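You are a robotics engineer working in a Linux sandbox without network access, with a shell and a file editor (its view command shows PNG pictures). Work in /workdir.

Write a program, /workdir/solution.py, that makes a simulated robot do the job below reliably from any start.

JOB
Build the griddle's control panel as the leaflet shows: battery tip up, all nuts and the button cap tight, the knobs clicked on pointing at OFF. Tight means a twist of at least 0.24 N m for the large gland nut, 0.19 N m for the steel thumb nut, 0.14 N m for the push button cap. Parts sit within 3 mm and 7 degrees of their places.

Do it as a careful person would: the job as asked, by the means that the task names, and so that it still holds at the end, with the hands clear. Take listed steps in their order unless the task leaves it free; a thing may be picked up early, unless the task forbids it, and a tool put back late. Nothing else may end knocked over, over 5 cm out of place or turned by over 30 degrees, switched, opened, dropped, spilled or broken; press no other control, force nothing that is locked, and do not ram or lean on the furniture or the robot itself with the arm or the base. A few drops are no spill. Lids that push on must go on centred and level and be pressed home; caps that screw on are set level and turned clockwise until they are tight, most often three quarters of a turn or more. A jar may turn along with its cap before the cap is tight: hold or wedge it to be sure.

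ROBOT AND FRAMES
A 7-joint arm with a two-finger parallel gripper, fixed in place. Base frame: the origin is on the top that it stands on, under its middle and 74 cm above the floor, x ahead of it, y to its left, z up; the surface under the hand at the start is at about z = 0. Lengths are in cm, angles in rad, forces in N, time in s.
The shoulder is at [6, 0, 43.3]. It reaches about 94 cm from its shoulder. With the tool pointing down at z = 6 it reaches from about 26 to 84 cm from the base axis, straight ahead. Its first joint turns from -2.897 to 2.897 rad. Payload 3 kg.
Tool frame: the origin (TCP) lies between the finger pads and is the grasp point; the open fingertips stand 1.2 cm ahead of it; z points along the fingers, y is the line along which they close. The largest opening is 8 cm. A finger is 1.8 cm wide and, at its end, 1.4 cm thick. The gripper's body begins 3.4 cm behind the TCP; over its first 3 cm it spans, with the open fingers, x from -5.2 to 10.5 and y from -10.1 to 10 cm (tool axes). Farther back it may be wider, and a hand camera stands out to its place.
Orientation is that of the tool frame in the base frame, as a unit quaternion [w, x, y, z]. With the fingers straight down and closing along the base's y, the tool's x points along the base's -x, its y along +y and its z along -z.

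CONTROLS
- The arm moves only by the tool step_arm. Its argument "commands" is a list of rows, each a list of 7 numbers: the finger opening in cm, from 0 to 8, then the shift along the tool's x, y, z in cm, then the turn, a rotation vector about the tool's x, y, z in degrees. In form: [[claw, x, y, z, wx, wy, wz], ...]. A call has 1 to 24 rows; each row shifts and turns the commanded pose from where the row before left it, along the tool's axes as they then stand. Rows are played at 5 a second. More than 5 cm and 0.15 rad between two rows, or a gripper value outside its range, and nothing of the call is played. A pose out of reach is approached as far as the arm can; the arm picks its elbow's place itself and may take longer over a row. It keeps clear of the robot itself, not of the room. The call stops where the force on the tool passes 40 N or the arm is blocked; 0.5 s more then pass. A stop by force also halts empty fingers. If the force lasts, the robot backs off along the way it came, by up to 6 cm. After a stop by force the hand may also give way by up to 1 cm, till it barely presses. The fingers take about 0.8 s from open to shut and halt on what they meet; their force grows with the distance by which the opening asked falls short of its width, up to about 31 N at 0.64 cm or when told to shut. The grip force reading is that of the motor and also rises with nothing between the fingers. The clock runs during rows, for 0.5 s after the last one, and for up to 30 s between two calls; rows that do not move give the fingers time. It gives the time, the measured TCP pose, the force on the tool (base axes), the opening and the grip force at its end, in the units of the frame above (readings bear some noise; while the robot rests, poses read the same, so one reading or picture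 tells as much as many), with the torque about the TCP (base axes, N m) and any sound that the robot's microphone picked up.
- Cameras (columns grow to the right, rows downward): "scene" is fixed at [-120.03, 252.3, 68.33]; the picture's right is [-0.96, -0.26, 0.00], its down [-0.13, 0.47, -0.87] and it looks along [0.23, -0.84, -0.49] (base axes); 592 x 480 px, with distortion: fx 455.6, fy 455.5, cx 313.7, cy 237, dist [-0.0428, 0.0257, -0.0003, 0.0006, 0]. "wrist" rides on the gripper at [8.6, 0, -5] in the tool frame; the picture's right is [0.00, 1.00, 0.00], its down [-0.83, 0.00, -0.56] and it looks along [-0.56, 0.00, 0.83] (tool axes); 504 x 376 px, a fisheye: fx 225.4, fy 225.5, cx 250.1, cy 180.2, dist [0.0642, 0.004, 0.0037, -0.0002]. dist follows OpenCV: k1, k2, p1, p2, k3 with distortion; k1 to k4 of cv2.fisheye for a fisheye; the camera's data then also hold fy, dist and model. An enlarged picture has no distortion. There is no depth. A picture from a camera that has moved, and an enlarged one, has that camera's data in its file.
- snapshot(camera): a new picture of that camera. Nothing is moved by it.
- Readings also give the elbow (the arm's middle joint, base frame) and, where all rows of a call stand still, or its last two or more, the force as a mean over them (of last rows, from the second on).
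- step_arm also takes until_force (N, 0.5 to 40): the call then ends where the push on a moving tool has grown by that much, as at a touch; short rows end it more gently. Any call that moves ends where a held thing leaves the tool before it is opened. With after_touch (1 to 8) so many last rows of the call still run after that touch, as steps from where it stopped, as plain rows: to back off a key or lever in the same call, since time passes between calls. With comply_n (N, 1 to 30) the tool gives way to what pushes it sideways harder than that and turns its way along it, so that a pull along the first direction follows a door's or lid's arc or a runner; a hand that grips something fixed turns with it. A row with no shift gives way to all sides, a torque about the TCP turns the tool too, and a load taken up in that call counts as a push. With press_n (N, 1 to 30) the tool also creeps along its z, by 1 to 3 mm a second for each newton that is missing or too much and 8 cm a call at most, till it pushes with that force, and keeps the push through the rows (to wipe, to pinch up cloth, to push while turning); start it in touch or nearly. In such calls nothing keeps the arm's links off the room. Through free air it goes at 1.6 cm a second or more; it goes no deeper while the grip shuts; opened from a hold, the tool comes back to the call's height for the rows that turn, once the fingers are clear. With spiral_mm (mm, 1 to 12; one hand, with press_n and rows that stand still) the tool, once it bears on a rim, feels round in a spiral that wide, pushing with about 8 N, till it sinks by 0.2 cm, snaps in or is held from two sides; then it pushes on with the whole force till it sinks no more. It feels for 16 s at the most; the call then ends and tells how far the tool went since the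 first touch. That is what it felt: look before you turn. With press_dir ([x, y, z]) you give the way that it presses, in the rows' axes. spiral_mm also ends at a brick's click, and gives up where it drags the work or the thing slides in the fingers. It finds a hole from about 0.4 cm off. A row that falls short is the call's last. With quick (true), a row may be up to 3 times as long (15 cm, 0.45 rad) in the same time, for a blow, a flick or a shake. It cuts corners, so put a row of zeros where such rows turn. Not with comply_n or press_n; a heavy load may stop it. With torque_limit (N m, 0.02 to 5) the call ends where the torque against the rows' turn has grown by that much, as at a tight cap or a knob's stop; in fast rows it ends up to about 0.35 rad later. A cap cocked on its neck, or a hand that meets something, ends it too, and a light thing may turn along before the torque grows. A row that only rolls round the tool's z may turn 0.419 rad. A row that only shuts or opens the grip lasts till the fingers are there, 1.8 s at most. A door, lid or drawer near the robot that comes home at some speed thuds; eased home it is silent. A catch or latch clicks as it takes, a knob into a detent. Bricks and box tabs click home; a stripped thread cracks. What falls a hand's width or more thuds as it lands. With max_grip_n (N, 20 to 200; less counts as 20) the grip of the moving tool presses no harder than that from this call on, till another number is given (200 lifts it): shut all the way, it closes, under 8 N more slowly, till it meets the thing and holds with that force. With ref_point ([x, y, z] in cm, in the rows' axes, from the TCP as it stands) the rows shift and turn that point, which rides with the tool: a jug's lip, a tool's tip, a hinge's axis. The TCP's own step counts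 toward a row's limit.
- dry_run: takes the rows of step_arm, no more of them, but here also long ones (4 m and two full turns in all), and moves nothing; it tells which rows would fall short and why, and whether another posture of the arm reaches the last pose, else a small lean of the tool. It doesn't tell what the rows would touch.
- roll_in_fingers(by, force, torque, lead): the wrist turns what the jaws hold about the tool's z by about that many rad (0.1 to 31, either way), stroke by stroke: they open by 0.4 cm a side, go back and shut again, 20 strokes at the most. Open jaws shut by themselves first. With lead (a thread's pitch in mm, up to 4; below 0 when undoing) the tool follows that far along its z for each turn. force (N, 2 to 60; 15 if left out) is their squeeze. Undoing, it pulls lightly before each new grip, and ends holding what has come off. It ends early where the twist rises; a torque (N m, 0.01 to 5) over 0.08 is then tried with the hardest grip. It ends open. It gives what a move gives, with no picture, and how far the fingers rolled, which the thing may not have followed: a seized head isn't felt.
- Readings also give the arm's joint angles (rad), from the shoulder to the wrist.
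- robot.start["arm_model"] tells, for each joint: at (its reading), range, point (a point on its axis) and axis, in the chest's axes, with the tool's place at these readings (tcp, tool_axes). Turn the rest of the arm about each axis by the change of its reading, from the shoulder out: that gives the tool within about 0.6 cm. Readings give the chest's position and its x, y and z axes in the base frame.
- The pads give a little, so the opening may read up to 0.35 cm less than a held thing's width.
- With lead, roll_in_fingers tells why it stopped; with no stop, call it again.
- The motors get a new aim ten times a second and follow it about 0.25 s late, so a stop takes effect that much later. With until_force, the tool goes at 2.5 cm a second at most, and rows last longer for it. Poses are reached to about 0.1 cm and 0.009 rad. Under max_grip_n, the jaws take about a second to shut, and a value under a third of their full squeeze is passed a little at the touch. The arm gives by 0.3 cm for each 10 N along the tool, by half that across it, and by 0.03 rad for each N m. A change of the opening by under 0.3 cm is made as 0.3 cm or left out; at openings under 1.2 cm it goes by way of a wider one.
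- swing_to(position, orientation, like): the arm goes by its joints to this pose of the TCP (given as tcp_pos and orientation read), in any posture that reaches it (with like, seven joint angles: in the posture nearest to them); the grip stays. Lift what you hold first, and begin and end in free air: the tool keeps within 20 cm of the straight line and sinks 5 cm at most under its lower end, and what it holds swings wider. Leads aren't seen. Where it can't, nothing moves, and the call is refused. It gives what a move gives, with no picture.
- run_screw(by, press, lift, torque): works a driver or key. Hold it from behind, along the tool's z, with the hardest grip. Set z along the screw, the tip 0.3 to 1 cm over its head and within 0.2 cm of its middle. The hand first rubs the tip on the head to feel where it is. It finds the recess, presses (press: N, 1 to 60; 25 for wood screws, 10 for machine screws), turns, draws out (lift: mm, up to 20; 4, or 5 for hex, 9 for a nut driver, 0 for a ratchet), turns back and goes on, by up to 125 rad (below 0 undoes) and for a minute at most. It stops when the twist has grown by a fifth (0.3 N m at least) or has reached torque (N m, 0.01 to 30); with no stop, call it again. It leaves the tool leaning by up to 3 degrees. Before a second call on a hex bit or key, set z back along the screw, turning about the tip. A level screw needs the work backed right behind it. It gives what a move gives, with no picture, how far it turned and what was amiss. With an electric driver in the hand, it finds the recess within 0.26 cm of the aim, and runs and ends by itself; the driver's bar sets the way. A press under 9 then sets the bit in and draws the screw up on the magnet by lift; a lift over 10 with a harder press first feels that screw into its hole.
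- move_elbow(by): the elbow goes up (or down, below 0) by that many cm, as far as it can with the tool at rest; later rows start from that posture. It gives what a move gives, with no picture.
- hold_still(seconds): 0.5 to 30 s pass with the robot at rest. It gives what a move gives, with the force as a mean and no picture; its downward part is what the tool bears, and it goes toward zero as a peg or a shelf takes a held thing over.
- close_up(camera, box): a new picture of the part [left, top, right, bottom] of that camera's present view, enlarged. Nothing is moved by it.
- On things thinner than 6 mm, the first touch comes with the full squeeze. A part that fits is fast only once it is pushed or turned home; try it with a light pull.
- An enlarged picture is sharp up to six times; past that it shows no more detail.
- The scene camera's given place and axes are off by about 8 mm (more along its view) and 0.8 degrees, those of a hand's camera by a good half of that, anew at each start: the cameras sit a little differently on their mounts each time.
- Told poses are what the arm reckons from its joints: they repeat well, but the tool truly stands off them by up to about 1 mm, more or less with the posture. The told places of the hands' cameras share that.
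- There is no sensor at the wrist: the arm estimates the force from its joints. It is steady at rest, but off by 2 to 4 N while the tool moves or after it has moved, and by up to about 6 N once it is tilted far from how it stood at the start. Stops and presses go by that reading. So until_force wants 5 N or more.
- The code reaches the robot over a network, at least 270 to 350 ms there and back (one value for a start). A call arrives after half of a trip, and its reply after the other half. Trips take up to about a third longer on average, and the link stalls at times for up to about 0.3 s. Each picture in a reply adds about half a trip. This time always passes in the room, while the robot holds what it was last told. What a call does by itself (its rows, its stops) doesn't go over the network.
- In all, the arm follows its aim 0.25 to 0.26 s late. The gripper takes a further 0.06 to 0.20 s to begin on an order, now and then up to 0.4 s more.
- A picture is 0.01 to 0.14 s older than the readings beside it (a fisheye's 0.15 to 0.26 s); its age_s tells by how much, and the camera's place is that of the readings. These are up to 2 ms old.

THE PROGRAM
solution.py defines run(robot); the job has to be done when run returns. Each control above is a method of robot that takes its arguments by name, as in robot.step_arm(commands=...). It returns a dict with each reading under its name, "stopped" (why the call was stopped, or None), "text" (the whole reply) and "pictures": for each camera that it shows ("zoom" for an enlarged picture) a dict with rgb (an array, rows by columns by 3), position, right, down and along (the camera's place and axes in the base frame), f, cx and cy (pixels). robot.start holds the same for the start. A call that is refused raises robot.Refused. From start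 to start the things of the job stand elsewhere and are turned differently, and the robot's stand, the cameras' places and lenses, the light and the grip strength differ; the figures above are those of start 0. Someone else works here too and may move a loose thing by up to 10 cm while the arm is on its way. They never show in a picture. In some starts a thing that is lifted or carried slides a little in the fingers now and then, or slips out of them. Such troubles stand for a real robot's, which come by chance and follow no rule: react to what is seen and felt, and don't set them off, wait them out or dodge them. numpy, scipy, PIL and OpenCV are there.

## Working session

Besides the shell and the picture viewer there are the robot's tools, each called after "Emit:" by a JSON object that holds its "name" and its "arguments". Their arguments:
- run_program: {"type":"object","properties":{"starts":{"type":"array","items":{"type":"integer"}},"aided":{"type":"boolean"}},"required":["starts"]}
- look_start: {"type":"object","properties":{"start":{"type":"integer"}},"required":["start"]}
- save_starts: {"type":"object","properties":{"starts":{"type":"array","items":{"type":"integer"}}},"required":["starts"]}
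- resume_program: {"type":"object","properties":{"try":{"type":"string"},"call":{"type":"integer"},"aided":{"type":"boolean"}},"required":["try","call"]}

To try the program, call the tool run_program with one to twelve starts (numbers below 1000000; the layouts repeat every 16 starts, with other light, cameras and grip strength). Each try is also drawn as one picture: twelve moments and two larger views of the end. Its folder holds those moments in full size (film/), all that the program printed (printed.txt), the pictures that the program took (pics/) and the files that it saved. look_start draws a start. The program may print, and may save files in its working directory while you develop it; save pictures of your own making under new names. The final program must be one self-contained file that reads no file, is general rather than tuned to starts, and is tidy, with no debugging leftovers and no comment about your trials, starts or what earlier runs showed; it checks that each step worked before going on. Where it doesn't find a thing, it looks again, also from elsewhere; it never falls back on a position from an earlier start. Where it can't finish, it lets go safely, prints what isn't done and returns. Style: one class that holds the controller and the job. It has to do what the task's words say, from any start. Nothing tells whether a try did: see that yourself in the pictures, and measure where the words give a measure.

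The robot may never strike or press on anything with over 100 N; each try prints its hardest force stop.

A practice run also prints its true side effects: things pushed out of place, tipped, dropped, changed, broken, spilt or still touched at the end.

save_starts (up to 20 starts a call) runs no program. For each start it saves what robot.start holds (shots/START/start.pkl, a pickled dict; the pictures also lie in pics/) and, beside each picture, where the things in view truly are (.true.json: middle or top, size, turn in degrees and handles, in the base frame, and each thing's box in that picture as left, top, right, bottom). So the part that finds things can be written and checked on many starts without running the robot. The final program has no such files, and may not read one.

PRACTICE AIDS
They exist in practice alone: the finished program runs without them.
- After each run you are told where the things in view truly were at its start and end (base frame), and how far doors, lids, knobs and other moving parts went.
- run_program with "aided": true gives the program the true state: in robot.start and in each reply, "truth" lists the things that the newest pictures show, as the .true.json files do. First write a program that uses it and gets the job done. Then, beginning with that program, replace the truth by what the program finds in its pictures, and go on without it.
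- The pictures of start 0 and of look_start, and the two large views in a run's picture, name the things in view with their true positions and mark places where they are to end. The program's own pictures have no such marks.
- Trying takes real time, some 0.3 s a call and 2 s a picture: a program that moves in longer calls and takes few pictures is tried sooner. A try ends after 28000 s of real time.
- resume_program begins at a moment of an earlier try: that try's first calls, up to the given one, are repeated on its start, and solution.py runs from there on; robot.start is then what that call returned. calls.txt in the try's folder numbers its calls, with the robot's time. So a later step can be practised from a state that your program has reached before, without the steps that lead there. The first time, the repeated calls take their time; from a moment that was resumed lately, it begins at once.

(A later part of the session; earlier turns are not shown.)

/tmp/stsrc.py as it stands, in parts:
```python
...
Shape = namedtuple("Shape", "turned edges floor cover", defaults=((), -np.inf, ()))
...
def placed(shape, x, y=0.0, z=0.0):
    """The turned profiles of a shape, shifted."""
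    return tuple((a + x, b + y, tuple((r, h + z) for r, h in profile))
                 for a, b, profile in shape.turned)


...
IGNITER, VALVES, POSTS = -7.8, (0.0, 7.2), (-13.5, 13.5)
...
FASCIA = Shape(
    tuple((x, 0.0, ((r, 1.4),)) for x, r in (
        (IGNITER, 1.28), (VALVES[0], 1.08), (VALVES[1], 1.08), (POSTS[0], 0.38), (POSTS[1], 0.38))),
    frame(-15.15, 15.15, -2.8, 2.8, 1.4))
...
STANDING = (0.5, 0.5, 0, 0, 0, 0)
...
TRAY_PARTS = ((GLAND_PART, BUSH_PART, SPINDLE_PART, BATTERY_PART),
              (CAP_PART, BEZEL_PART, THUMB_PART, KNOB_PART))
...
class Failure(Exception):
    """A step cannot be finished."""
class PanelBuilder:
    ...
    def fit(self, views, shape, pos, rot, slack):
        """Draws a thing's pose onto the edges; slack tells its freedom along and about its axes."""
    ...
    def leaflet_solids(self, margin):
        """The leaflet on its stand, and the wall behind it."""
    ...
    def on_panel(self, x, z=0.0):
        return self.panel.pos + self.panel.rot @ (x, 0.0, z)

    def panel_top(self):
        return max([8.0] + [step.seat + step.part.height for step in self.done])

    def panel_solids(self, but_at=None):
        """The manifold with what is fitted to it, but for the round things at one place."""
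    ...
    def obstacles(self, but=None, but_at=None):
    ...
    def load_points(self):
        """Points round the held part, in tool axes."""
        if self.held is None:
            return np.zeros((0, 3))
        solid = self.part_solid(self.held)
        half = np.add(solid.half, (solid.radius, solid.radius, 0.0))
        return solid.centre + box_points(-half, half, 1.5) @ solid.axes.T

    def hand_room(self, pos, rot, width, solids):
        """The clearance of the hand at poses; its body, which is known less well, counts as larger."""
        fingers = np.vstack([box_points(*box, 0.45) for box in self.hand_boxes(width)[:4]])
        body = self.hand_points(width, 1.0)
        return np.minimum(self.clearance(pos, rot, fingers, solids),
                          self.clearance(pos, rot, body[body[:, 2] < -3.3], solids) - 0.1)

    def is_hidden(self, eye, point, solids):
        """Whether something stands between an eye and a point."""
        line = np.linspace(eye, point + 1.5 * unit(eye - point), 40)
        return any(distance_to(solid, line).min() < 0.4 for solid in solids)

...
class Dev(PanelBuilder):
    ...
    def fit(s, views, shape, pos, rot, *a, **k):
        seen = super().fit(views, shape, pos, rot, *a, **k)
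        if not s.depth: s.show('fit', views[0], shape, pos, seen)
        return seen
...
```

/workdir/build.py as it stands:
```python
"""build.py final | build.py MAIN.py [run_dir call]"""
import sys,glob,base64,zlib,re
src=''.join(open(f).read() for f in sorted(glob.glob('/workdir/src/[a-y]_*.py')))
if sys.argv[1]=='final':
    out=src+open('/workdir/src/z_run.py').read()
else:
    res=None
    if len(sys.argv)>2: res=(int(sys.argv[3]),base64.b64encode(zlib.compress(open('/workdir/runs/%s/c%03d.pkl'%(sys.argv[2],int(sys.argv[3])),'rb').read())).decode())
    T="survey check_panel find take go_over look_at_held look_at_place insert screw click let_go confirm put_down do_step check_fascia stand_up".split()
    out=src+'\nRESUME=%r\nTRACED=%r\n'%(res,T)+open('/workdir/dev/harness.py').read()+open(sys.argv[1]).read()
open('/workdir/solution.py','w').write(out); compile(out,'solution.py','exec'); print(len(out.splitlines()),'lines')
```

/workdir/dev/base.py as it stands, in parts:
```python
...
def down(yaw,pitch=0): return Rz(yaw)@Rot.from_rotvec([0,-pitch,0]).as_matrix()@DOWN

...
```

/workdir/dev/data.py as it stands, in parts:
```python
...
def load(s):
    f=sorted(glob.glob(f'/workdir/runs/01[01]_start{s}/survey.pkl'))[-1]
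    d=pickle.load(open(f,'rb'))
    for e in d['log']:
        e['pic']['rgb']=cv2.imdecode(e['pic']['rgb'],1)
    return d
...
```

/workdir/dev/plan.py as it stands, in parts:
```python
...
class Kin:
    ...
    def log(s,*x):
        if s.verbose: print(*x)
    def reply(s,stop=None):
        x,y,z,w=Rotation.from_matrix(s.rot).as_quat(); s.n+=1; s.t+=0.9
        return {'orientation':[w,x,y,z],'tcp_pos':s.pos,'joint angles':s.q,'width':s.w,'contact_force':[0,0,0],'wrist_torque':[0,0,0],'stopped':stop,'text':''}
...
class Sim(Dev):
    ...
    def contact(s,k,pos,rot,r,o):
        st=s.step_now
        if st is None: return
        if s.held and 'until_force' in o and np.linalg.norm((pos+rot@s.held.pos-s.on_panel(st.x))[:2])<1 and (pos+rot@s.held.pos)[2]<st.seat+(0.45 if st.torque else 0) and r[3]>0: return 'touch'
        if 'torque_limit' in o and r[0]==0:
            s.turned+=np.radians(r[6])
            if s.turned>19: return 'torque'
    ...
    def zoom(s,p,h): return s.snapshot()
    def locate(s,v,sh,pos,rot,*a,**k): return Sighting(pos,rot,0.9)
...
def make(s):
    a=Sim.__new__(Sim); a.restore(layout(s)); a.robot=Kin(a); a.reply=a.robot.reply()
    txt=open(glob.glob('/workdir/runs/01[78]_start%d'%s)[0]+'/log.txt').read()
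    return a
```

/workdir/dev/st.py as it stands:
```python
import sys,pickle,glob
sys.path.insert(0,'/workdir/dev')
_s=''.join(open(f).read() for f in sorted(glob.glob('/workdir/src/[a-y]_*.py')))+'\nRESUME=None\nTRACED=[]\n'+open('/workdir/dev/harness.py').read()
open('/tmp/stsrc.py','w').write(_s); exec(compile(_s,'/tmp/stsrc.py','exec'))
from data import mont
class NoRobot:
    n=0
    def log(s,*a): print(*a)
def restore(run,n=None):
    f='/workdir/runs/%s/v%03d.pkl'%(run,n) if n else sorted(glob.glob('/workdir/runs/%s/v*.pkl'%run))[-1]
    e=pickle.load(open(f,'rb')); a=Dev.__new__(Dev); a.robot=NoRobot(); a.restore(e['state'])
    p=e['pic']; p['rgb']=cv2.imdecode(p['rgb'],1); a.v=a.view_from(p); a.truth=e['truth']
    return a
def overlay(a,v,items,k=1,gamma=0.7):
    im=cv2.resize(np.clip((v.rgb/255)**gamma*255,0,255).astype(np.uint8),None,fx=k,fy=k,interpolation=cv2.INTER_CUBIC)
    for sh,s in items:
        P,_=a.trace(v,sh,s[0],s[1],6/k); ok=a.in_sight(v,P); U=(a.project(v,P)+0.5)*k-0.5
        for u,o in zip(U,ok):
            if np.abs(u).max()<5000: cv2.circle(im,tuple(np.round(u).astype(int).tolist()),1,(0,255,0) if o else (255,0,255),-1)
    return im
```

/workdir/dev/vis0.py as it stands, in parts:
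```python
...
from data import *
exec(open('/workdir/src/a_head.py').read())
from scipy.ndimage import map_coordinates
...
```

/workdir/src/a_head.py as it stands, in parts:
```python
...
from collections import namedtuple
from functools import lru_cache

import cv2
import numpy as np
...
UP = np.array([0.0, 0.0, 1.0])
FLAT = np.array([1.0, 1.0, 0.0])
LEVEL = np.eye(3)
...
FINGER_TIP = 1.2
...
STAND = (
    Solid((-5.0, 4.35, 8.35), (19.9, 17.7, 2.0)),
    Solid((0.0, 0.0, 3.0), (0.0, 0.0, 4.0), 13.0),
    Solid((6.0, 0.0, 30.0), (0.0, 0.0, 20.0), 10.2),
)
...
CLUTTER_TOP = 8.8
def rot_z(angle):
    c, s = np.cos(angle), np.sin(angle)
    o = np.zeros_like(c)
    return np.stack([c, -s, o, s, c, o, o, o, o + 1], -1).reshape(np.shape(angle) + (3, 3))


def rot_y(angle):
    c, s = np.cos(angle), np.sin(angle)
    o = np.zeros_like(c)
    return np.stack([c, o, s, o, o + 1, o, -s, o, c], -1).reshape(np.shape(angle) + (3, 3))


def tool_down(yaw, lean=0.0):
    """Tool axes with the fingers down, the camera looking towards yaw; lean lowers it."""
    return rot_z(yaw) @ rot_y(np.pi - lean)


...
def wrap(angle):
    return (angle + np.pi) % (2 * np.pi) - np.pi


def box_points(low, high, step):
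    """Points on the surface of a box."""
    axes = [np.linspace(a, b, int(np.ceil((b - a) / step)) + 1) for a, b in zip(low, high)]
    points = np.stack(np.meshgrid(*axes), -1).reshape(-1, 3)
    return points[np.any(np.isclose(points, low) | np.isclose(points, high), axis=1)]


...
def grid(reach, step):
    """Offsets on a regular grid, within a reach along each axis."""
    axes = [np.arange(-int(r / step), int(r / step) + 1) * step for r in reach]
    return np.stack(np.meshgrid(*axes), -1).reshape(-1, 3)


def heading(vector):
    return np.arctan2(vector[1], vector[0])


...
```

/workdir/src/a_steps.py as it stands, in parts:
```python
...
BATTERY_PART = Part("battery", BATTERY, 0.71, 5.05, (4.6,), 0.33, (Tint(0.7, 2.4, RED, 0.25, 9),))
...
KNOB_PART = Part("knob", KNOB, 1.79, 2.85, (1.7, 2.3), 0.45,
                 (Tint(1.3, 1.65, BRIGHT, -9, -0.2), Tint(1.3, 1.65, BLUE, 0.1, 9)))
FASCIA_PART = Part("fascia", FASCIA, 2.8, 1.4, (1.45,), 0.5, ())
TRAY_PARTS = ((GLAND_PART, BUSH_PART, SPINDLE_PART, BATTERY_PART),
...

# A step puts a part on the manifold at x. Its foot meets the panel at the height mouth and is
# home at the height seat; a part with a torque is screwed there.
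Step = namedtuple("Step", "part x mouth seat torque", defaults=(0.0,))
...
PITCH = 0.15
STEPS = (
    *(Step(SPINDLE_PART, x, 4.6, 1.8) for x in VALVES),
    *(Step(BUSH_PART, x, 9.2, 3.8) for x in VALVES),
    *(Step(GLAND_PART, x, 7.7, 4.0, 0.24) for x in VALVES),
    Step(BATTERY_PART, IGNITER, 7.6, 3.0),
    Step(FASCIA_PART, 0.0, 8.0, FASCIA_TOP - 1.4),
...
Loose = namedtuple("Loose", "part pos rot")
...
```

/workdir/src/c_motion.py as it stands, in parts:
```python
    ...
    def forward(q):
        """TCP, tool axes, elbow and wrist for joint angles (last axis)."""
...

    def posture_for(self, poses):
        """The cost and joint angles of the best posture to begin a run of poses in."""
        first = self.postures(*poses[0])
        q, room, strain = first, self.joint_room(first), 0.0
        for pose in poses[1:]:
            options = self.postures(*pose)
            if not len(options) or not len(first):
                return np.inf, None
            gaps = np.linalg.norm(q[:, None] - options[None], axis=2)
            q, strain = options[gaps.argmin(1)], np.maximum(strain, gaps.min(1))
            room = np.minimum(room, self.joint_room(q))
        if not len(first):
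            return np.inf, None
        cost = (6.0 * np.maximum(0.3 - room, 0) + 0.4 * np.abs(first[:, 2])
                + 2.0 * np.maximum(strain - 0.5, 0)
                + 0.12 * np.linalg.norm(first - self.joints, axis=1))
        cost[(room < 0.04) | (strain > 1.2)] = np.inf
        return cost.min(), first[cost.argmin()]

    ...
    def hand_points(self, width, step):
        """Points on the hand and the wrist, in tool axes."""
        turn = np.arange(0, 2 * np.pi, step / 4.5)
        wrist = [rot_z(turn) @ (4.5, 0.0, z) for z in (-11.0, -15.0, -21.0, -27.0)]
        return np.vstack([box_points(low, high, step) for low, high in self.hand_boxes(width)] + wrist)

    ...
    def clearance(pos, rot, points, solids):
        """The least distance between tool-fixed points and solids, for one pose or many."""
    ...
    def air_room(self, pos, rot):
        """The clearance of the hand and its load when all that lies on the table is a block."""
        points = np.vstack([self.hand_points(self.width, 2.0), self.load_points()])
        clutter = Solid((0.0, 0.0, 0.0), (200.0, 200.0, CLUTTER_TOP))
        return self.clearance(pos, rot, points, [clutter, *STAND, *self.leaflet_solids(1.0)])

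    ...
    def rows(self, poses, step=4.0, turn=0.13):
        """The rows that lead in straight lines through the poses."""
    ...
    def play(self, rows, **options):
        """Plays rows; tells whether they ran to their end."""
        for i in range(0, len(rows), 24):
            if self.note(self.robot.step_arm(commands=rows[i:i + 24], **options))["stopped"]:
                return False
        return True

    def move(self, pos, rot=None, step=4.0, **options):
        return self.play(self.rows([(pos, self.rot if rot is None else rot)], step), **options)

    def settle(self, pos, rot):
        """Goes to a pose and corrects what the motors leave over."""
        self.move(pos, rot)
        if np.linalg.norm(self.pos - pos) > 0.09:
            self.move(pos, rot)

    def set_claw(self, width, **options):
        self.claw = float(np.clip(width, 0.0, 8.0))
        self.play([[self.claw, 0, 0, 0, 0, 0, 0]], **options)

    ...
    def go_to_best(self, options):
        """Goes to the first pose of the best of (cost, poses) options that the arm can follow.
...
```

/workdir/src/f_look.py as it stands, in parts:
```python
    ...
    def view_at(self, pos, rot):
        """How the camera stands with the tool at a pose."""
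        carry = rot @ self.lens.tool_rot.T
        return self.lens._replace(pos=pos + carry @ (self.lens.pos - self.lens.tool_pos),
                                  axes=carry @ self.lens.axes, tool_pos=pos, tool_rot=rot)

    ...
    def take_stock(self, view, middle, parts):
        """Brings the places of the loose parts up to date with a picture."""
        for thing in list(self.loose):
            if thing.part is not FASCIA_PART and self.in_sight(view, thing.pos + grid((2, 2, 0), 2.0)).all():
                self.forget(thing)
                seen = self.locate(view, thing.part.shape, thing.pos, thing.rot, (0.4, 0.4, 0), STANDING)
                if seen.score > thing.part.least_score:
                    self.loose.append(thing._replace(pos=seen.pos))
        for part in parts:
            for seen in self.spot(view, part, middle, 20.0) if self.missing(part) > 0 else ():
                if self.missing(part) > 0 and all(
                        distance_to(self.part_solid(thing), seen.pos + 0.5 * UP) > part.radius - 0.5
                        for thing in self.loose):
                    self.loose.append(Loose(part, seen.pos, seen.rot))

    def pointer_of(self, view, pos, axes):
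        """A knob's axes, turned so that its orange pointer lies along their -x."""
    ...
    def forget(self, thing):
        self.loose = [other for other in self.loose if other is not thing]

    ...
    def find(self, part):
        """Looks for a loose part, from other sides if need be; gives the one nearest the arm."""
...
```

```bash
cd /workdir; python - <<'E'
def sub(f,a,b,n=1):
    s=open(f).read(); assert a in s,(f,a); open(f,'w').write(s.replace(a,b) if n==0 else s.replace(a,b,n))
sub('src/c_motion.py',"""            gaps = np.linalg.norm(q[:, None] - options[None], axis=2)
""","""            gaps = np.linalg.norm(self.bearing_of(q)[:, None] - self.bearing_of(options), axis=2)
""")
sub('src/c_motion.py',"""    def posture_for(self, poses):""","""    def bearing_of(self, q):
        \"\"\"Numbers that tell postures apart, also where the first and third joint are in line.\"\"\"
        return np.c_[self.forward(q)[2] / 20.0, q[:, :1] + q[:, 2:3], q[:, 3:], 0.3 * q[:, :1]]

    def posture_for(self, poses):""")
sub('src/c_motion.py',"""        return self.clearance(pos, rot, points, [clutter, *STAND, *self.leaflet_solids(1.0)])""",
"""        solids = [clutter, *STAND, *self.leaflet_solids(1.0), *self.panel_solids()]
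        return self.clearance(pos, rot, points, solids)""")
sub('src/a_steps.py',"Step(BATTERY_PART, IGNITER, 7.6, 3.0)","Step(BATTERY_PART, IGNITER, 7.6, 3.2)")
sub('src/f_look.py',"""                    self.loose.append(Loose(part, seen.pos, seen.rot))

    def pointer_of""","""                    self.loose.append(self.as_loose(view, part, seen))

    def as_loose(self, view, part, seen):
        return Loose(part, seen.pos, self.pointer_of(view, *seen[:2]) if part is KNOB_PART else seen.rot)

    def pointer_of""")
sub('src/f_look.py',"self.loose.append(thing._replace(pos=seen.pos))","self.loose.append(self.as_loose(view, thing.part, seen))")
E
cat > src/g_hand.py <<'E'

    # ------------------------------------------------------------------ taking a part

    def lower(self, pos, rot=None, step=0.3, force=7.0):
        """Moves slowly to a pose; tells whether it got there without a touch."""
        return self.move(pos, rot, step, until_force=force)

    def rise(self):
        """Goes straight up till the hand and its load are over all that stands on the table."""
        for _ in range(4):
            points = np.vstack([self.hand_points(self.width, 2.0), self.load_points()])
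            lowest = (self.pos + points @ self.rot.T)[:, 2].min()
            over_panel = self.clearance(self.pos * FLAT + 5.0 * UP, self.rot, points,
                                        self.panel_solids()) < 1.0
            need = (self.panel_top() + 1.5 if over_panel else CLUTTER_TOP + 0.8) - lowest
            if need < 0.3 or self.move(self.pos + need * UP, step=2.5):
                return

    @staticmethod
    def opening_for(part):
        return 2 * part.radius + 1.0

    def approach(self, pos, rot):
        """The poses that lead from free air along the fingers to just over a pose, and down."""
        over = pos + 1.7 * UP
        back = over - rot[:, 2] * max(CLUTTER_TOP + 2.4 - over[2], 2.0) / -rot[2, 2]
        while back[2] < 25.0 and self.air_room(back, rot) < 0.5:
            back = back - rot[:, 2]
        return [(back, rot), (over, rot), (pos, rot)]

    def clear_approaches(self, ends, width, solids):
        """Those of (cost, position, axes) that the hand can get to, as (cost, poses)."""
        pos, rots = (np.array([end[k] for end in ends]) for k in (1, 2))
        for (cost, *end), room in zip(ends, self.hand_room(pos, rots, width, solids)):
            if room > 0.05:
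                poses = self.approach(*end)
                path = np.linspace(poses[1][0], poses[0][0], 5)
                room = min(room, self.hand_room(path, end[1], width, solids).min())
            if room > 0.05:
                yield cost + 4.0 * max(0.6 - room, 0.0), poses

    def grasps(self, thing, step):
        """Ways to take a part, as (cost, poses), in groups from the plainest to the most awkward."""
        part, solids = thing.part, self.obstacles(but=thing)
        yaws = heading(thing.rot[:, 0]) + np.arange(0, 2 * np.pi, np.pi / (1 if part is FASCIA_PART else 12))
        screens = [solid for solid in solids if solid.centre[2] + solid.half[2] > 3.0]
        for leans, shifts in FASCIA_GRASPS if part is FASCIA_PART else GRASPS:
            ends, ways = [], []
            for (rank, grip), lean, shift, yaw in product(enumerate(part.grips), leans, shifts, yaws):
                rot = tool_down(yaw, lean)
                pos = thing.pos + rot_z(yaw) @ (shift, 0, 0) - 0.6 * rot[:, 2] * FLAT
                pos = pos + (grip - 1.2 + 1.2 * np.cos(lean) + 0.9 * abs(np.sin(lean))) * UP
                ends.append((0.7 * rank + 0.3 * abs(shift), pos, rot))
            for cost, poses in self.clear_approaches(ends, self.opening_for(part), solids):
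                eye = self.view_at(*poses[0]).pos
                cost += 3.0 * self.is_hidden(eye, thing.pos + part.height * UP, screens)
                if part in KEYED:
                    cost += self.placing_cost(step, self.in_hand(thing, *poses[-1]))
                if np.isfinite(cost):
                    ways.append((cost, poses))
            yield ways

    @staticmethod
    def in_hand(thing, pos, rot):
        """A thing's pose in the axes of a tool pose."""
        return Loose(thing.part, (thing.pos - pos) @ rot, rot.T @ thing.rot)

    def look_closely(self, thing):
        """Finds a loose part exactly; gives None if it is not there any more."""
        part = thing.part
        if part is FASCIA_PART:
            view = self.zoom(thing.pos + 1.4 * UP, 10.0)
            seen = self.locate(view, FASCIA, thing.pos, thing.rot, (0.8, 0.8, 0), (1, 1, 0, 0, 0, 0.03))
        else:
            view = self.zoom(thing.pos + part.height / 2 * UP, max(3.5, 0.6 * part.height))
            seen = self.locate(view, part.shape, thing.pos, thing.rot, (0.8, 0.8, 0), STANDING)
        self.forget(thing)
        if seen.score < 0.6 * part.least_score:
            return None
        self.loose.append(self.as_loose(view, part, seen))
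        return self.loose[-1]

    def take(self, thing, step):
        """Picks a part up; tells whether the hand holds it."""
        part = thing.part
        poses = next(filter(None, map(self.go_to_best, self.grasps(thing, step))), None)
        if poses is None:
            if part is FASCIA_PART:
                self.slide_fascia(thing)
            return False
        seen = self.look_closely(thing)
        if seen is None or np.linalg.norm(seen.pos - thing.pos) > 0.4:
            return False
        back, over, pos = (pos + seen.pos - thing.pos for pos, _ in poses)
        rot = (seen.rot @ thing.rot.T if part is FASCIA_PART else LEVEL) @ poses[0][1]
        self.claw = self.opening_for(part)
        reached = self.lower(over, rot, 0.5) and self.lower(pos, rot)
        if reached:
            self.set_claw(0.0)
        if reached and self.grips(part):
            self.forget(seen)
            self.held = self.in_hand(seen, self.pos, self.rot)
            back = back + (part.grips[-1] - 1.5) * UP
        else:
            self.set_claw(self.opening_for(part))
        self.play(self.rows([(over, rot), (back, rot)], 2.0))
        self.rise()
        return self.still_holds()

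    def grips(self, part):
        return -0.6 < self.width - 2 * part.radius < 0.3

    def still_holds(self):
        if self.held is not None and not self.grips(self.held.part):
            self.held = None
        return self.held is not None

    def slide_fascia(self, thing):
        """Draws the fascia with the fingertips to where the hand has room to take it."""
        solids = self.obstacles(but=thing)
        shifts = grid((3.0, 4.0, 0), 0.5) @ thing.rot.T
        plate = box_points((-15.15, -2.8, 0.8), (15.15, 2.8, 1.4), 0.7)
        free = np.min([self.clearance(thing.pos + share * shifts, thing.rot, plate, solids[1:])
                       for share in (0.5, 1.0)], axis=0)
        grasp = tool_down(heading(thing.rot[:, 0]))
        room = np.min([self.hand_room(thing.pos + shifts + FASCIA_PART.grips[0] * UP, grasp @ rot_z(turn),
                                      self.opening_for(FASCIA_PART), solids) for turn in (0.0, np.pi)], axis=0)
        shift = shifts[np.argmax(np.minimum(room, 1.0) + 3.0 * np.minimum(free, 0.6)
                                 - 0.05 * np.linalg.norm(shifts, axis=1))]
        ends = []
        for turn, lean, aside in product((-np.pi / 2, np.pi / 2), (0.0, -0.3, 0.3), (0.0, -1.5, 1.5)):
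            rot = grasp @ rot_z(turn) @ rot_y(-lean)
            pos = thing.pos + aside * thing.rot[:, 1] + (1.7 + 0.9 * abs(lean)) * UP - FINGER_TIP * rot[:, 2]
            if self.hand_room(pos + shift, rot, 8.0, solids) > 0.3:
                ends.append((3.0 * abs(lean) + 0.3 * abs(aside), pos, rot))
        poses = ends and self.go_to_best(
            [(cost, poses + [(poses[-1][0] + shift, poses[-1][1])])
             for cost, poses in self.clear_approaches(ends, 8.0, solids)])
        if poses:
            self.claw = 8.0
            if self.lower(*poses[1], 0.5) and not self.lower(poses[2][0] - 1.0 * UP, step=0.1, force=6.0):
                self.move(self.pos + shift, step=0.3, press_n=8.0)
                self.forget(thing)
                self.loose.append(thing._replace(pos=thing.pos + shift))
            self.play(self.rows([(pos + shift, rot) for pos, rot in poses[1::-1]], 2.0))

    # ------------------------------------------------------------------ bringing it to its place

    def tool_for(self, foot, axes, held=None):
        """The tool pose that puts a held part at a pose."""
        held = held or self.held
        rot = axes @ held.rot.T
        return foot - rot @ held.pos, rot

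    def placings(self, step, held):
        """Ways to bring a held part to its place, as (cost, poses)."""
        part, place, solids = step.part, self.on_panel(step.x), self.obstacles(but_at=step.x)
        high = max(step.mouth + 2.5 + part.radius, self.panel_top() + 1.2) * UP
        low = max(step.seat + 0.3, step.mouth - 3.0 if part is BATTERY_PART else 0.0) * UP
        width, options = self.opening_for(part), []
        for turn in (0.0,) if part in KEYED else np.arange(0, 2 * np.pi, np.pi / 12):
            axes = self.panel.rot @ rot_z(turn)
            poses = [self.tool_for(place + z, axes, held) for z in (high, low)]
            room = self.hand_room(*poses[1], width, solids)
            if room < 0.1:
                continue
            eye = self.view_at(*poses[0]).pos
            cost = 4.0 * max(0.6 - room, 0.0) + 3.0 * self.is_hidden(eye, place + step.mouth * UP, solids)
            if part is FASCIA_PART:
                for side in (7.0, -7.0):
                    aside = self.tool_for(place + high + side * axes[:, 1], axes, held)
                    if self.air_room(*aside) > 0.5:
                        options.append((cost, [aside] + poses))
                continue
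            options.append((cost, poses))
            for count in (2, 4) if step.torque else ():
                turned = [self.tool_for(place + step.seat * UP, axes @ rot_z(-0.4 * (k + 1)), held)
                          for k in range(count)]
                if min(self.hand_room(*pose, width, solids) for pose in turned) > 0.3:
                    options.append((cost - 0.5 * count, poses + turned))
        return options

    def placing_cost(self, step, held):
        return min([cost + self.posture_for(poses)[0] for cost, poses in self.placings(step, held)],
                   default=np.inf)

    def go_over(self, step):
        """Brings the held part over its place; gives the axes that it is to have there."""
        poses = self.go_to_best(self.placings(step, self.held))
        return None if poses is None else poses[0][1] @ self.held.rot

    def look_at_held(self):
        """Finds exactly how the part sits in the fingers."""
        part = self.held.part
        foot, axes = self.foot(), self.rot @ self.held.rot
        if part is FASCIA_PART:
            ahead = np.sign(axes[:, 0] @ self.rot[:, 0]) * axes[:, 0]
            views = [self.zoom(foot + x * ahead + 1.4 * UP, 3.5) for x in (7.0, -12.0)]
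            seen = self.locate(views[0], FASCIA, foot, axes, (0.4, 0.2, 0.3), (0.3, 0.1, 0.3, 0.01, 0.01, 0.01))
            seen = self.fit(views, FASCIA, *seen[:2], (0.2, 0.1, 0.2, 0.01, 0.03, 0.02))
        else:
            view = self.zoom(foot + axes[:, 2] * part.height / 2, max(2.0 + 0.3 * part.radius, 0.55 * part.height))
            seen = self.locate(view, part.shape, foot, axes, (0.2, 0.2, 0.6), (0.1, 0.1, 0.3, 0.02, 0.02, 0))
            seen = seen._replace(rot=self.as_loose(view, part, seen).rot)
        if seen.score > 0.25:
            self.held = self.in_hand(Loose(part, seen.pos, seen.rot), self.pos, self.rot)
        return seen.score > 0.25

    def look_at_place(self, step):
        """Finds exactly where the held part has to go, and moves the panel's frame onto it."""
        if step.part is FASCIA_PART:
            near, far = (VALVES[1], POSTS[0]) if self.rot[:, 0] @ self.panel.rot[:, 0] > 0 else (IGNITER, POSTS[1])
        else:
            near = far = step.x
        found = {}
        for x in {near, far}:
            view = self.zoom(self.on_panel(x, min(step.mouth, 8.0) - 1.0), 3.2)
            found[x] = self.locate(view, self.station(x), self.on_panel(x), LEVEL, (0.8, 0.8, 0), STANDING)
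            if found[x].score < 0.25:
                return False
        rot = self.panel.rot if near == far else rot_z(heading((found[far].pos - found[near].pos) / (far - near)))
        self.panel = self.panel._replace(pos=found[near].pos - near * rot[:, 0], rot=rot)
        return True

    # ------------------------------------------------------------------ fitting it

    def foot(self):
        return self.pos + self.rot @ self.held.pos

    def insert(self, step, axes):
        """Lowers the held part onto or into its place; tells whether it is well past the mouth."""
        place = self.on_panel(step.x)
        deepest = step.mouth - 3.0 if step.part is BATTERY_PART else step.seat - 0.3
        if step.part is FASCIA_PART:
            self.move(*self.tool_for(place + self.foot()[2] * UP, axes))
        self.settle(*self.tool_for(place + (step.mouth + 0.5) * UP, axes))
        self.lower(self.pos + (deepest - self.foot()[2]) * UP, step=0.25)
        return self.foot()[2] < step.mouth - 0.5

    def let_go(self):
        self.set_claw(self.opening_for(self.held.part))
        self.held = None
        self.rise()

    def roll_range(self, step, pos, rot):
        """How far the upright hand can roll back and on from a pose round a fitted part."""
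        solids, ends = self.obstacles(but_at=step.x), []
        for way, limit in zip((-1, 1), self.limits[6] - self.joints[6]):
            turns = way * np.arange(0.0, max(way * limit - 0.15, 0.01), 0.1)
            room = self.hand_room(pos, rot @ rot_z(turns), self.opening_for(step.part), solids)
            ends.append(turns[max(np.argmin(np.r_[room > 0.25, False]) - 1, 0)])
        return ends

    def roll(self, angle, lead=0.0, pace=0.3, **options):
        """Rolls the tool about its own axis; gives how far it got."""
        count, before = int(np.ceil(abs(angle) / pace)), self.rot
        row = [self.claw, 0, 0, lead * angle / (2 * np.pi * count), 0, 0, np.degrees(angle / count)]
        self.play([[float(v) for v in row]] * count, **options)
        return angle / 2 + wrap(heading((before.T @ self.rot)[:, 0]) - angle / 2)

    def start_thread(self, step):
        """Turns the held part onto its thread as far as the hand can; gives that angle."""
        foot, axes = self.foot(), self.rot @ self.held.rot
        solids, poses = self.obstacles(but_at=step.x), []
        for angle in np.arange(0.14, min(3.2, self.limits[6, 1] - self.joints[6] - 0.15), 0.14):
            pose = self.tool_for(foot - (0.08 + PITCH * angle / (2 * np.pi)) * UP, rot_z(-angle) @ axes)
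            if self.hand_room(*pose, self.opening_for(step.part), solids) < 0.25:
                break
            poses.append(pose)
        self.play(self.rows(poses, turn=0.145), torque_limit=0.3)
        return 0.14 * len(poses)

    def screw(self, step):
        """Turns a part that sits on its thread till it is tight."""
        part, place = step.part, self.on_panel(step.x)
        start = self.foot()[2]
        turned = self.start_thread(step)
        for _ in range(60):
            self.set_claw(self.opening_for(part))
            pos = place + (max(start - PITCH * turned / (2 * np.pi), step.seat - 0.3) + part.grips[0]) * UP
            back, on = self.roll_range(step, pos, tool_down(heading(-self.rot[:, 0])))
            if back:
                self.roll(back, pace=0.41)
            self.move(pos, tool_down(heading(-self.rot[:, 0])))
            self.set_claw(0.0)
            turned += self.roll(on - back, PITCH, torque_limit=0.25)
            self.log("   STROKE of %.2f, total %.2f" % (on - back, turned))
            if self.reply["stopped"] or turned > 32:
                return True
        return False

    def confirm(self, step):
        """Whether the camera shows a part sitting in its place."""
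        place = self.on_panel(step.x, step.seat)
        if step.part is FASCIA_PART:
            view = self.zoom(place + 1.4 * UP, 10.0)
            return self.locate(view, FASCIA, place, self.panel.rot, (0.2, 0.2, 0.6), (0.2, 0.2, 0.3, 0, 0.02, 0.01)).score > 0.3
        view = self.zoom(place + (step.part.height - 1.0) * UP, 3.5)
        station = self.station(step.x)
        shape = Shape(placed(step.part.shape, 0.0, 0.0, step.seat), (), station.floor, station.turned)
        return self.locate(view, shape, self.on_panel(step.x), LEVEL, (0.0, 0.0, 1.2), (0.04, 0.04, 0.3, 0, 0, 0)).score > 0.3
E
python - <<'E'
def sub(f,a,b,n=1):
    s=open(f).read(); assert a in s,(f,a); open(f,'w').write(s.replace(a,b) if n==0 else s.replace(a,b,n))
sub('/workdir/src/a_head.py',"from functools import lru_cache\n","from functools import lru_cache\nfrom itertools import product\n")
sub('/workdir/src/a_steps.py',"""
# A step puts""","""KEYED = (FASCIA_PART, KNOB_PART)

# Groups of (leans, shifts off the part's middle) for the hand, the plainest first.
GRASPS = (((0.0,), (0.0,)), ((0.0,), (-0.25, 0.25)), ((-0.17, 0.17), (0.0,)),
          ((-0.35, 0.35), (0.0,)), ((-0.55, -0.75), (0.0,)))
FASCIA_GRASPS = (((0.0,), (0.0, -1.5, 1.5, -3.0, 3.0)),)

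# A step puts""")
E
cat > t.py <<'E'
import sys; sys.path.insert(0,'dev')
from plan import *
from multiprocessing import Pool
def go(s):
    a=make(s); out=[]; t0=time.process_time()
    for step in STEPS:
        a.part_now=step.part; a.step_now=None
        if not any(t.part is step.part for t in a.loose): a.done.append(step); continue
        for k in range(3):
            if a.take(a.find(step.part),step): break
        else: out.append('%s: NO TAKE'%step.part.name); a.done.append(step); continue
        lean=np.degrees(np.arccos(min(1,-a.rot[2,2])))
        axes=a.go_over(step)
        if axes is None: out.append('%s %.0f: NO WAY'%(step.part.name,step.x)); a.held=None; a.claw=8; a.done.append(step); continue
        a.step_now=step; a.turned=0; a.insert(step,axes); n=a.robot.n; flip=abs(a.joints[4])>1.6
        if step.torque: a.screw(step)
        if k or lean>1 or step.torque or flip: out.append('%s%s%s%s%s'%(step.part.name[:5],' k%d'%k if k else '',' lean%.0f'%lean if lean>1 else '',' n%d'%((a.robot.n-n)//5) if step.torque else '',' F' if flip else ''))
        a.let_go(); a.done.append(step)
    return '%d t%.0f cpu%.0f %s %s'%(s,a.robot.t,time.process_time()-t0,'; '.join(out),a.robot.notes[:4])
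with Pool(2) as p:
    for r in p.imap(go,[int(x) for x in sys.argv[1:]] or range(16)): print(r,flush=True)
E
cp t.py dev/playall.py; OMP_NUM_THREADS=1 timeout 570 python dev/playall.py
```

```text
0 t864 cpu31 valve F; valve F; seal  F; seal  F; gland n13 F; gland n21 F; batte F; fascia: NO TAKE; thumb lean20 n4; thumb n17 F; butto n4 F; bezel F; bezel F; knob F; knob F []
1 t669 cpu22 valve F; valve F; seal  F; gland n8 F; gland n9 F; fasci F; thumb lean10 n4; thumb lean10 n4 F; butto n4; bezel F; bezel F; knob F; knob F []
2 t814 cpu29 valve F; valve F; seal  F; seal  F; gland n3 F; gland n4 F; fascia: NO TAKE; thumb lean10 n4; thumb lean43 n36; butto n4; bezel F; bezel F; knob F; knob F []
3 t733 cpu32 valve F; valve F; seal  F; seal  F; gland n3 F; gland n10 F; batte F; fascia: NO TAKE; thumb lean20 n4 F; thumb n13 F; butto n4 F; bezel F; bezel F; knob F; knob F []
4 t749 cpu28 valve F; valve F; seal  F; seal  F; gland n3 F; gland n13 F; batte F; fascia: NO TAKE; thumb lean43 n4; thumb n14 F; butto n4 F; bezel F; bezel F; knob F; knob F ['short at [40.2  6.8  8.7]', 'short at [40.2  6.8  8.6]', 'short at [40.2  6.8  8.4]', 'short at [40.2  6.8  8.4]']
5 t686 cpu30 valve F; valve F; seal  F; seal  F; gland n3 F; gland n4 F; batte F; fascia: NO TAKE; thumb n4; thumb n10 F; butto n4 F; bezel F; bezel F; knob F; knob F []
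6 t629 cpu32 valve lean10; seal  F; gland n3; gland lean10 n3; fascia: NO TAKE; thumb n4; thumb n4 F; butto n3 []
7 t815 cpu33 valve F; valve F; seal  F; seal  F; gland n9 F; gland n21 F; batte F; fascia: NO TAKE; thumb n3 F; thumb n13 F; butto n4 F; bezel F; bezel F; knob F; knob F []
8 t782 cpu36 valve F; valve F; seal  lean43; seal  F; gland n9 F; gland n13 F; batte F; fascia: NO TAKE; thumb lean20 n3; thumb n13 F; butto n4 F; bezel F; bezel F; knob F; knob F []
9 t675 cpu30 valve F; valve F; seal  F; seal  F; gland n3 F; gland n4 F; fascia: NO TAKE; thumb n4; thumb lean43 n4; butto n3; bezel F; bezel F; knob F; knob F []
10 t934 cpu27 valve F; valve F; seal  F; seal  F; gland n12 F; gland lean32 n36; batte F; fascia: NO TAKE; thumb n12 F; thumb n3 F; butto n13 F; bezel F; bezel F; knob F; knob F []
11 t766 cpu31 valve F; valve F; seal  F; seal  F; gland n10 F; gland n10 F; fascia: NO TAKE; thumb lean10 n3; thumb n10 F; butto n4 F; bezel F; bezel F; knob F; knob F []
12 t700 cpu25 valve F; valve F; seal  F; seal  F; gland n4 F; gland n6 F; batte F; fascia: NO TAKE; thumb lean10 n3; thumb n11 F; butto n4 F; bezel F; bezel F; knob F; knob F ['short at [40.3  7.6  8.7]', 'short at [40.3  7.6  8.5]']
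13 t869 cpu23 valve F; valve F; seal  F; seal  F; gland n17 F; gland n17 F; batte F; fascia: NO TAKE; thumb n4 F; thumb n16 F; butto n4 F; bezel F; bezel F; knob F; knob F ['short at [23.3  4.4 14.1]', 'short at [23.3  4.4 14.1]']
14 t583 cpu24 valve F; valve F; seal  F; seal  F; gland n4 F; batte F; fascia: NO TAKE; thumb n4 F; thumb n4 F; butto n4 F; bezel F; bezel F; knob F; knob F []
15 t691 cpu24 valve F; valve F; seal  F; seal  F; gland n4 F; gland n3 F; batte F; fascia: NO TAKE; thumb lean43 n4; thumb n11 F; butto n4 F; bezel F; bezel F; knob F; knob F ['short at [42.3  5.8  8.7]', 'short at [42.3  5.8  8.7]', 'short at [42.3  5.8  8.6]', 'short at [42.3  5.8  8.6]']/tmp/stsrc.py:1279: RuntimeWarning: invalid value encountered in scalar divide
  row = [self.claw, 0, 0, lead * angle / (2 * np.pi * count), 0, 0, np.degrees(angle / count)]
```

```bash
cd /workdir; python - <<'E'
def sub(f,a,b,n=1):
    s=open(f).read(); assert a in s,(f,a); open(f,'w').write(s.replace(a,b) if n==0 else s.replace(a,b,n))
s=open('src/g_hand.py').read()
i=s.index('    def roll_range'); j=s.index('    def roll(')
s=s[:i]+s[j:]
i=s.index('    def screw'); 
s=s[:i]+'''    def go_to_turn(self, step, pos):
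        """Brings the open hand over a fitted part where it can roll farthest; gives that angle."""
        solids, pitch = self.obstacles(but_at=step.x), np.pi / 36
        rots = tool_down(-pitch * np.arange(72))
        free = np.min([self.hand_room(pos + z * UP, rots, self.opening_for(step.part), solids)
                       for z in (0.0, 2.0, 4.0)], axis=0) > 0.25
        options = []
        for first in np.flatnonzero(free & (~np.roll(free, 1) | (np.arange(72) % 6 == 0))):
            longest = np.argmin(np.r_[np.roll(free, -first)[:56], False]) - 1
            for count in {longest, 3 * longest // 4, longest // 2} - {0, 1, 2}:
                turns = np.linspace(0, count * pitch, count // 6 + 2)[1:]
                options.append((9.0 / turns[-1], self.approach(pos, rots[first])
                                + [(pos, rots[first] @ rot_z(turn)) for turn in turns]))
        poses = self.go_to_best(options)
        if poses is None:
            raise Failure(f"the hand has no room to turn the {step.part.name}")
        return heading((poses[0][1].T @ poses[-1][1])[:, 0]) % (2 * np.pi)

    def screw(self, step):
        """Turns a part that sits on its thread till it is tight."""
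        part, start = step.part, self.foot()[2]
        turned = self.start_thread(step)
        self.let_go()
        stroke = self.go_to_turn(step, self.on_panel(step.x, step.seat + part.grips[0]))
        seen = self.look_at_fitted(step._replace(seat=start))
        if seen is None:
            return False
        rot = tool_down(heading(-self.rot[:, 0]))
        for count in range(60):
            pos = seen * FLAT + (max(start - PITCH * turned / (2 * np.pi), step.seat - 0.3) + part.grips[0]) * UP
            self.move(pos, rot) if count else self.lower(pos, rot, 0.5)
            self.set_claw(0.0)
            got = self.roll(stroke, PITCH, torque_limit=0.25)
            turned += got
            self.log("   STROKE %.2f of %.2f, total %.2f" % (got, stroke, turned))
            if self.reply["stopped"] or turned > 32:
                return True
            self.set_claw(self.opening_for(part))
            self.roll(-got, pace=0.41)
        return False

    def look_at_fitted(self, step):
        """Where the camera shows the foot of a part near its place, or None."""
        place = self.on_panel(step.x, step.seat)
        if step.part is FASCIA_PART:
            view = self.zoom(place + 1.4 * UP, 10.0)
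            seen = self.locate(view, FASCIA, place, self.panel.rot, (0.2, 0.2, 0.6), (0.2, 0.2, 0.3, 0, 0.02, 0.01))
            return seen.pos if seen.score > 0.3 else None
        view = self.zoom(place + (step.part.height - 1.0) * UP, 3.5)
        station = self.station(step.x)
        shape = Shape(placed(step.part.shape, 0.0, 0.0, step.seat), (), station.floor, station.turned)
        seen = self.locate(view, shape, self.on_panel(step.x), LEVEL, (0.0, 0.0, 1.2), (0.1, 0.1, 0.3, 0, 0, 0))
        return seen.pos + step.seat * UP if seen.score > 0.3 else None
'''
s=s.replace("count, before = int(np.ceil(abs(angle) / pace)), self.rot","count, before = int(abs(angle) / pace) + 1, self.rot")
open('src/g_hand.py','w').write(s)
sub('src/c_motion.py',"""                + 2.0 * np.maximum(strain - 0.5, 0)
""","""                + 2.0 * np.maximum(strain - 0.5, 0) + 0.2 * np.abs(first[:, 4])
""")
sub('dev/plan.py',"""        if st is None: return
""","""        if st is None: return 'touch' if s.part_now is FASCIA_PART and r[0]==8 and o.get('until_force')==6 and pos[2]<2.6 else None
""")
sub('build.py','screw click let_go confirm','screw click let_go go_to_turn slide_fascia look_at_fitted')
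E
cat > dev/playall.py <<'E'
import sys; sys.path.insert(0,'dev')
from plan import *
from multiprocessing import Pool
def go(s):
    a=make(s); out=[]; t0=time.process_time()
    for step in STEPS:
        a.part_now=step.part; a.step_now=None
        if not any(t.part is step.part for t in a.loose): a.done.append(step); continue
        for k in range(3):
            if a.take(a.find(step.part),step): break
        else: out.append('%s: NO TAKE'%step.part.name); a.done.append(step); continue
        lean=np.degrees(np.arccos(min(1,-a.rot[2,2])))
        axes=a.go_over(step)
        if axes is None: out.append('%s %.0f: NO WAY'%(step.part.name,step.x)); a.held=None; a.claw=8; a.done.append(step); continue
        a.step_now=step; a.turned=0; a.insert(step,axes); n=a.robot.n; flip=abs(a.joints[4])>1.6
        if step.torque:
            try: a.screw(step)
            except Failure as e: out.append(str(e))
            a.set_claw(4); a.rise()
        else: a.let_go()
        if k or lean>1 or step.torque or flip: out.append('%s%s%s%s%s'%(step.part.name[:2],' k%d'%k if k else '',' lean%.0f'%lean if lean>1 else '',' n%d'%((a.robot.n-n-5)//5) if step.torque else '','F' if flip else ''))
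        a.done.append(step)
    return '%d t%.0f cpu%.0f %s %s'%(s,a.robot.t,time.process_time()-t0,'; '.join(out),a.robot.notes[:4])
with Pool(2) as p:
    for r in p.imap(go,[int(x) for x in sys.argv[1:]] or range(16)): print(r,flush=True)
E
OMP_NUM_THREADS=1 timeout 570 python dev/playall.py
```

```text
0 t908 cpu23 vaF; vaF; seF; seF; gl n13F; gl n19F; baF; fascia: NO TAKE; th lean20 n4; th n17F; bu n4F; beF; beF; knF; knF []
1 t700 cpu21 vaF; vaF; seF; gl n7F; gl n8F; th lean10 n4; th lean10 n4F; bu n4; beF; beF; knF; knF []
2 t756 cpu22 vaF; vaF; seF; seF; gl n4F; gl n4F; fa k1; th lean10 n4; th lean43 n11; bu n4; beF; beF; knF; knF ['short at [37.6  5.2  6.7]', 'short at [37.6  5.2  6.6]', 'short at [37.6  5.2  6.6]', 'short at [37.6  5.2  6.5]']
3 t780 cpu23 vaF; vaF; seF; seF; gl n4F; gl n10F; baF; fa k1F; th lean20 n4; th n12F; bu n3F; beF; beF; knF; knF []
4 t807 cpu22 vaF; vaF; seF; seF; gl n4F; gl n13F; baF; fa k1F; th lean43 n4; th n13F; bu n4F; beF; beF; knF; knF []
5 t725 cpu23 vaF; vaF; seF; seF; gl n4F; gl n4F; fa k1F; th n4; th n9F; bu n4F; beF; beF; knF; knob 7: NO WAY []
6 t672 cpu22 va lean10; gl n4; gl lean10 n4; fa k1; th n4; th n4F; bu n4 ['short at [ 26.9 -23.1   8.7]', 'short at [ 26.9 -23.1   8.7]', 'short at [ 26.9 -23.1   8.6]', 'short at [ 26.9 -23.1   8.6]']
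7 t855 cpu20 vaF; vaF; seF; seF; gl n8F; gl n18F; baF; fa k1F; th n4F; th n14F; bu n4F; beF; beF; knF; knF []
8 t832 cpu25 vaF; vaF; se lean43; seF; gl n9F; gl n12F; baF; fascia: NO TAKE; th lean20 n4; th n13F; bu n4F; beF; beF; knF; knF []
9 t718 cpu24 vaF; seF; seF; gl n5F; gl n4F; fa k1; th n4; th lean43 n4; bu n4; beF; beF; knF; knF ['short at [38.2  6.2  6.8]', 'short at [38.2  6.2  6.8]', 'short at [38.2  6.2  6.7]', 'short at [38.2  6.2  6.7]']
10 t858 cpu23 vaF; vaF; seF; seF; gl n12F; gl lean32 n7; baF; fascia: NO TAKE; th n11F; th n4F; bu n12F; beF; beF; knF; knF []
11 t794 cpu24 vaF; vaF; seF; seF; gl n8F; gl n9F; fascia: NO TAKE; th lean10 n4; th n9F; bu n4F; beF; beF; knF; knF []
12 t761 cpu22 vaF; vaF; seF; seF; gl n4F; gl n8F; baF; fa k1F; th lean10 n4; th n10F; bu n4F; beF; beF; knF; knF []
13 t907 cpu23 vaF; vaF; seF; seF; gl n17F; gl n17F; baF; fascia: NO TAKE; th n4F; th n13F; bu n4F; beF; beF; knF; knF ['short at [23.3  4.4 14.1]', 'short at [23.3  4.4 14.1]']
14 t611 cpu21 vaF; vaF; seF; seF; gl n4F; baF; fa k1F; th n3F; th n4F; bu n4F; beF; beF; knF; knF []
15 t741 cpu23 vaF; vaF; seF; seF; gl n4F; gl n4F; fa k1F; th lean43 n4; th n10F; bu n4F; beF; beF; knF; knF []
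```

```bash
cd /workdir; sed -i 's/FASCIA_PART = Part("fascia", FASCIA, 2.8, 1.4, (1.45,), 0.5, ())/FASCIA_PART = Part("fascia", FASCIA, 2.8, 1.4, (1.45, 1.7, 1.95), 0.5, ())/' src/a_steps.py; OMP_NUM_THREADS=1 timeout 570 python dev/playall.py 0 8 10 11 13; python - <<'E'
import pickle
for s in (9,3,11,5,1,14,0,8,10,13): print(s,pickle.load(open(f'/workdir/shots/{s}/start.pkl','rb'))['tcp_pos'])
E
```

```text
0 t903 cpu26 vaF; vaF; seF; seF; gl n13F; gl n19F; baF; fa k1F; th lean20 n4; th n17F; bu n4F; beF; beF; knF; knF []
8 t832 cpu39 vaF; vaF; se lean43; seF; gl n9F; gl n12F; baF; fascia: NO TAKE; th lean20 n4; th n13F; bu n4F; beF; beF; knF; knF []
10 t846 cpu31 vaF; vaF; seF; seF; gl n12F; gl lean32 n7; baF; fa k1F; th n11F; th n4F; bu n12F; beF; beF; knF; knF []
11 t773 cpu31 vaF; vaF; seF; seF; gl n8F; gl n9F; faF; th lean10 n4; th n9F; bu n4F; beF; beF; knF; knF []
13 t910 cpu22 vaF; vaF; seF; seF; gl n17F; gl n17F; baF; fa k1F; th n4F; th n13F; bu n4F; beF; beF; knF; knF ['short at [23.3  4.4 14.1]', 'short at [23.3  4.4 14.1]']
9 [29.94, 43.26, 33.69]
3 [37.77, -22.04, 32.27]
11 [41.86, 24.5, 34.75]
5 [48.44, -2.73, 29.85]
1 [25.96, 45.31, 34.24]
14 [33.34, -27.25, 31.98]
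0 [48.12, 28.6, 31.03]
8 [49.77, 16.76, 31.93]
10 [50.89, 21.11, 33.54]
13 [40.24, 13.39, 35.5]
```

```bash
cd /workdir; cat > t.py <<'E'
import sys; sys.path.insert(0,'dev')
from plan import *
a=make(8); step=STEPS[7]; a.done=list(STEPS[:7]); a.loose=[t for t in a.loose if t.part not in TRAY_PARTS[0]]; a.part_now=FASCIA_PART
for k in range(3):
    f=a.find(FASCIA_PART); print((f.pos-a.panel.pos)@a.panel.rot,(f.pos-a.leaflet.pos)@a.leaflet.rot)
    sol=a.obstacles(but=f)
    for g in FASCIA_PART.grips:
        for turn in (0,np.pi):
            rot=tool_down(heading(f.rot[:,0])+turn)
            print(g,round(turn),[(float(a.hand_room(f.pos+g*UP+x*f.rot[:,0],rot,6.6,sol).round(2)),round(float(a.placing_cost(step,a.in_hand(f,f.pos+g*UP+x*f.rot[:,0],rot))),1)) for x in (-3,-1.5,0,1.5,3)])
    print(a.take(f,step))
held=a.in_hand(f,f.pos+1.95*UP,tool_down(heading(f.rot[:,0])))
place=a.on_panel(0); high=13.3*UP
for side in (7,-7,5,-5): print(side,a.air_room(*a.tool_for(place+high+side*a.panel.rot[:,1],a.panel.rot,held)))
print(a.hand_room(*a.tool_for(place+5.5*UP,a.panel.rot,held),6.6,a.obstacles(but_at=0.0)))
E
python t.py
```

```text
[ 0.08 13.28  0.  ] [ 1.42 -7.28  0.  ]
1.45 0 [(-0.85, inf), (-0.9, inf), (-0.88, inf), (-0.88, inf), (-0.88, inf)]
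1.45 3 [(-0.85, inf), (-0.9, inf), (-0.88, inf), (-0.88, inf), (-0.88, inf)]
1.7 0 [(-0.89, 3.2), (-0.89, 3.4), (-0.86, 3.4), (-0.89, 3.4), (-0.84, 3.4)]
1.7 3 [(-0.89, 3.2), (-0.89, 3.4), (-0.86, 3.4), (-0.89, 3.4), (-0.84, 3.4)]
1.95 0 [(-0.9, 2.2), (-0.85, 2.4), (-0.9, 2.4), (-0.85, 2.4), (-0.71, 2.4)]
1.95 3 [(-0.9, 2.3), (-0.85, 2.5), (-0.9, 2.4), (-0.85, 2.4), (-0.71, 2.4)]
False
[-3.   11.39  0.  ] [-1.78 -8.94  0.  ]
1.45 0 [(-0.11, inf), (0.01, inf), (-0.05, inf), (-0.81, inf), (-0.72, inf)]
1.45 3 [(-0.11, inf), (0.01, inf), (-0.05, inf), (-0.81, inf), (-0.72, inf)]
1.7 0 [(0.02, 3.2), (0.01, 3.4), (-0.05, 3.4), (-0.8, 3.4), (-0.72, 3.4)]
1.7 3 [(0.02, 3.2), (0.01, 3.4), (-0.05, 3.4), (-0.8, 3.4), (-0.72, 3.4)]
1.95 0 [(0.02, 2.2), (0.01, 2.4), (-0.05, 2.4), (-0.55, 2.4), (-0.55, 2.4)]
1.95 3 [(0.02, 2.3), (0.01, 2.5), (-0.05, 2.4), (-0.55, 2.4), (-0.55, 2.4)]
False
[-3.5  11.41  0.  ] [-2.28 -8.89  0.  ]
1.45 0 [(-0.15, inf), (-0.01, inf), (-0.02, inf), (-0.72, inf), (-0.81, inf)]
1.45 3 [(-0.15, inf), (-0.01, inf), (-0.02, inf), (-0.72, inf), (-0.81, inf)]
1.7 0 [(-0.02, 3.2), (0.02, 3.4), (-0.02, 3.4), (-0.72, 3.4), (-0.8, 3.4)]
1.7 3 [(-0.02, 3.2), (0.02, 3.4), (-0.02, 3.4), (-0.72, 3.4), (-0.8, 3.4)]
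1.95 0 [(-0.02, 2.2), (0.02, 2.4), (-0.02, 2.4), (-0.55, 2.4), (-0.55, 2.4)]
1.95 3 [(-0.02, 2.3), (0.02, 2.5), (-0.02, 2.4), (-0.55, 2.4), (-0.55, 2.4)]
False
7 3.0
-7 2.637273066124722
5 3.0
-5 2.917649234200992
0.4000000001329479
```

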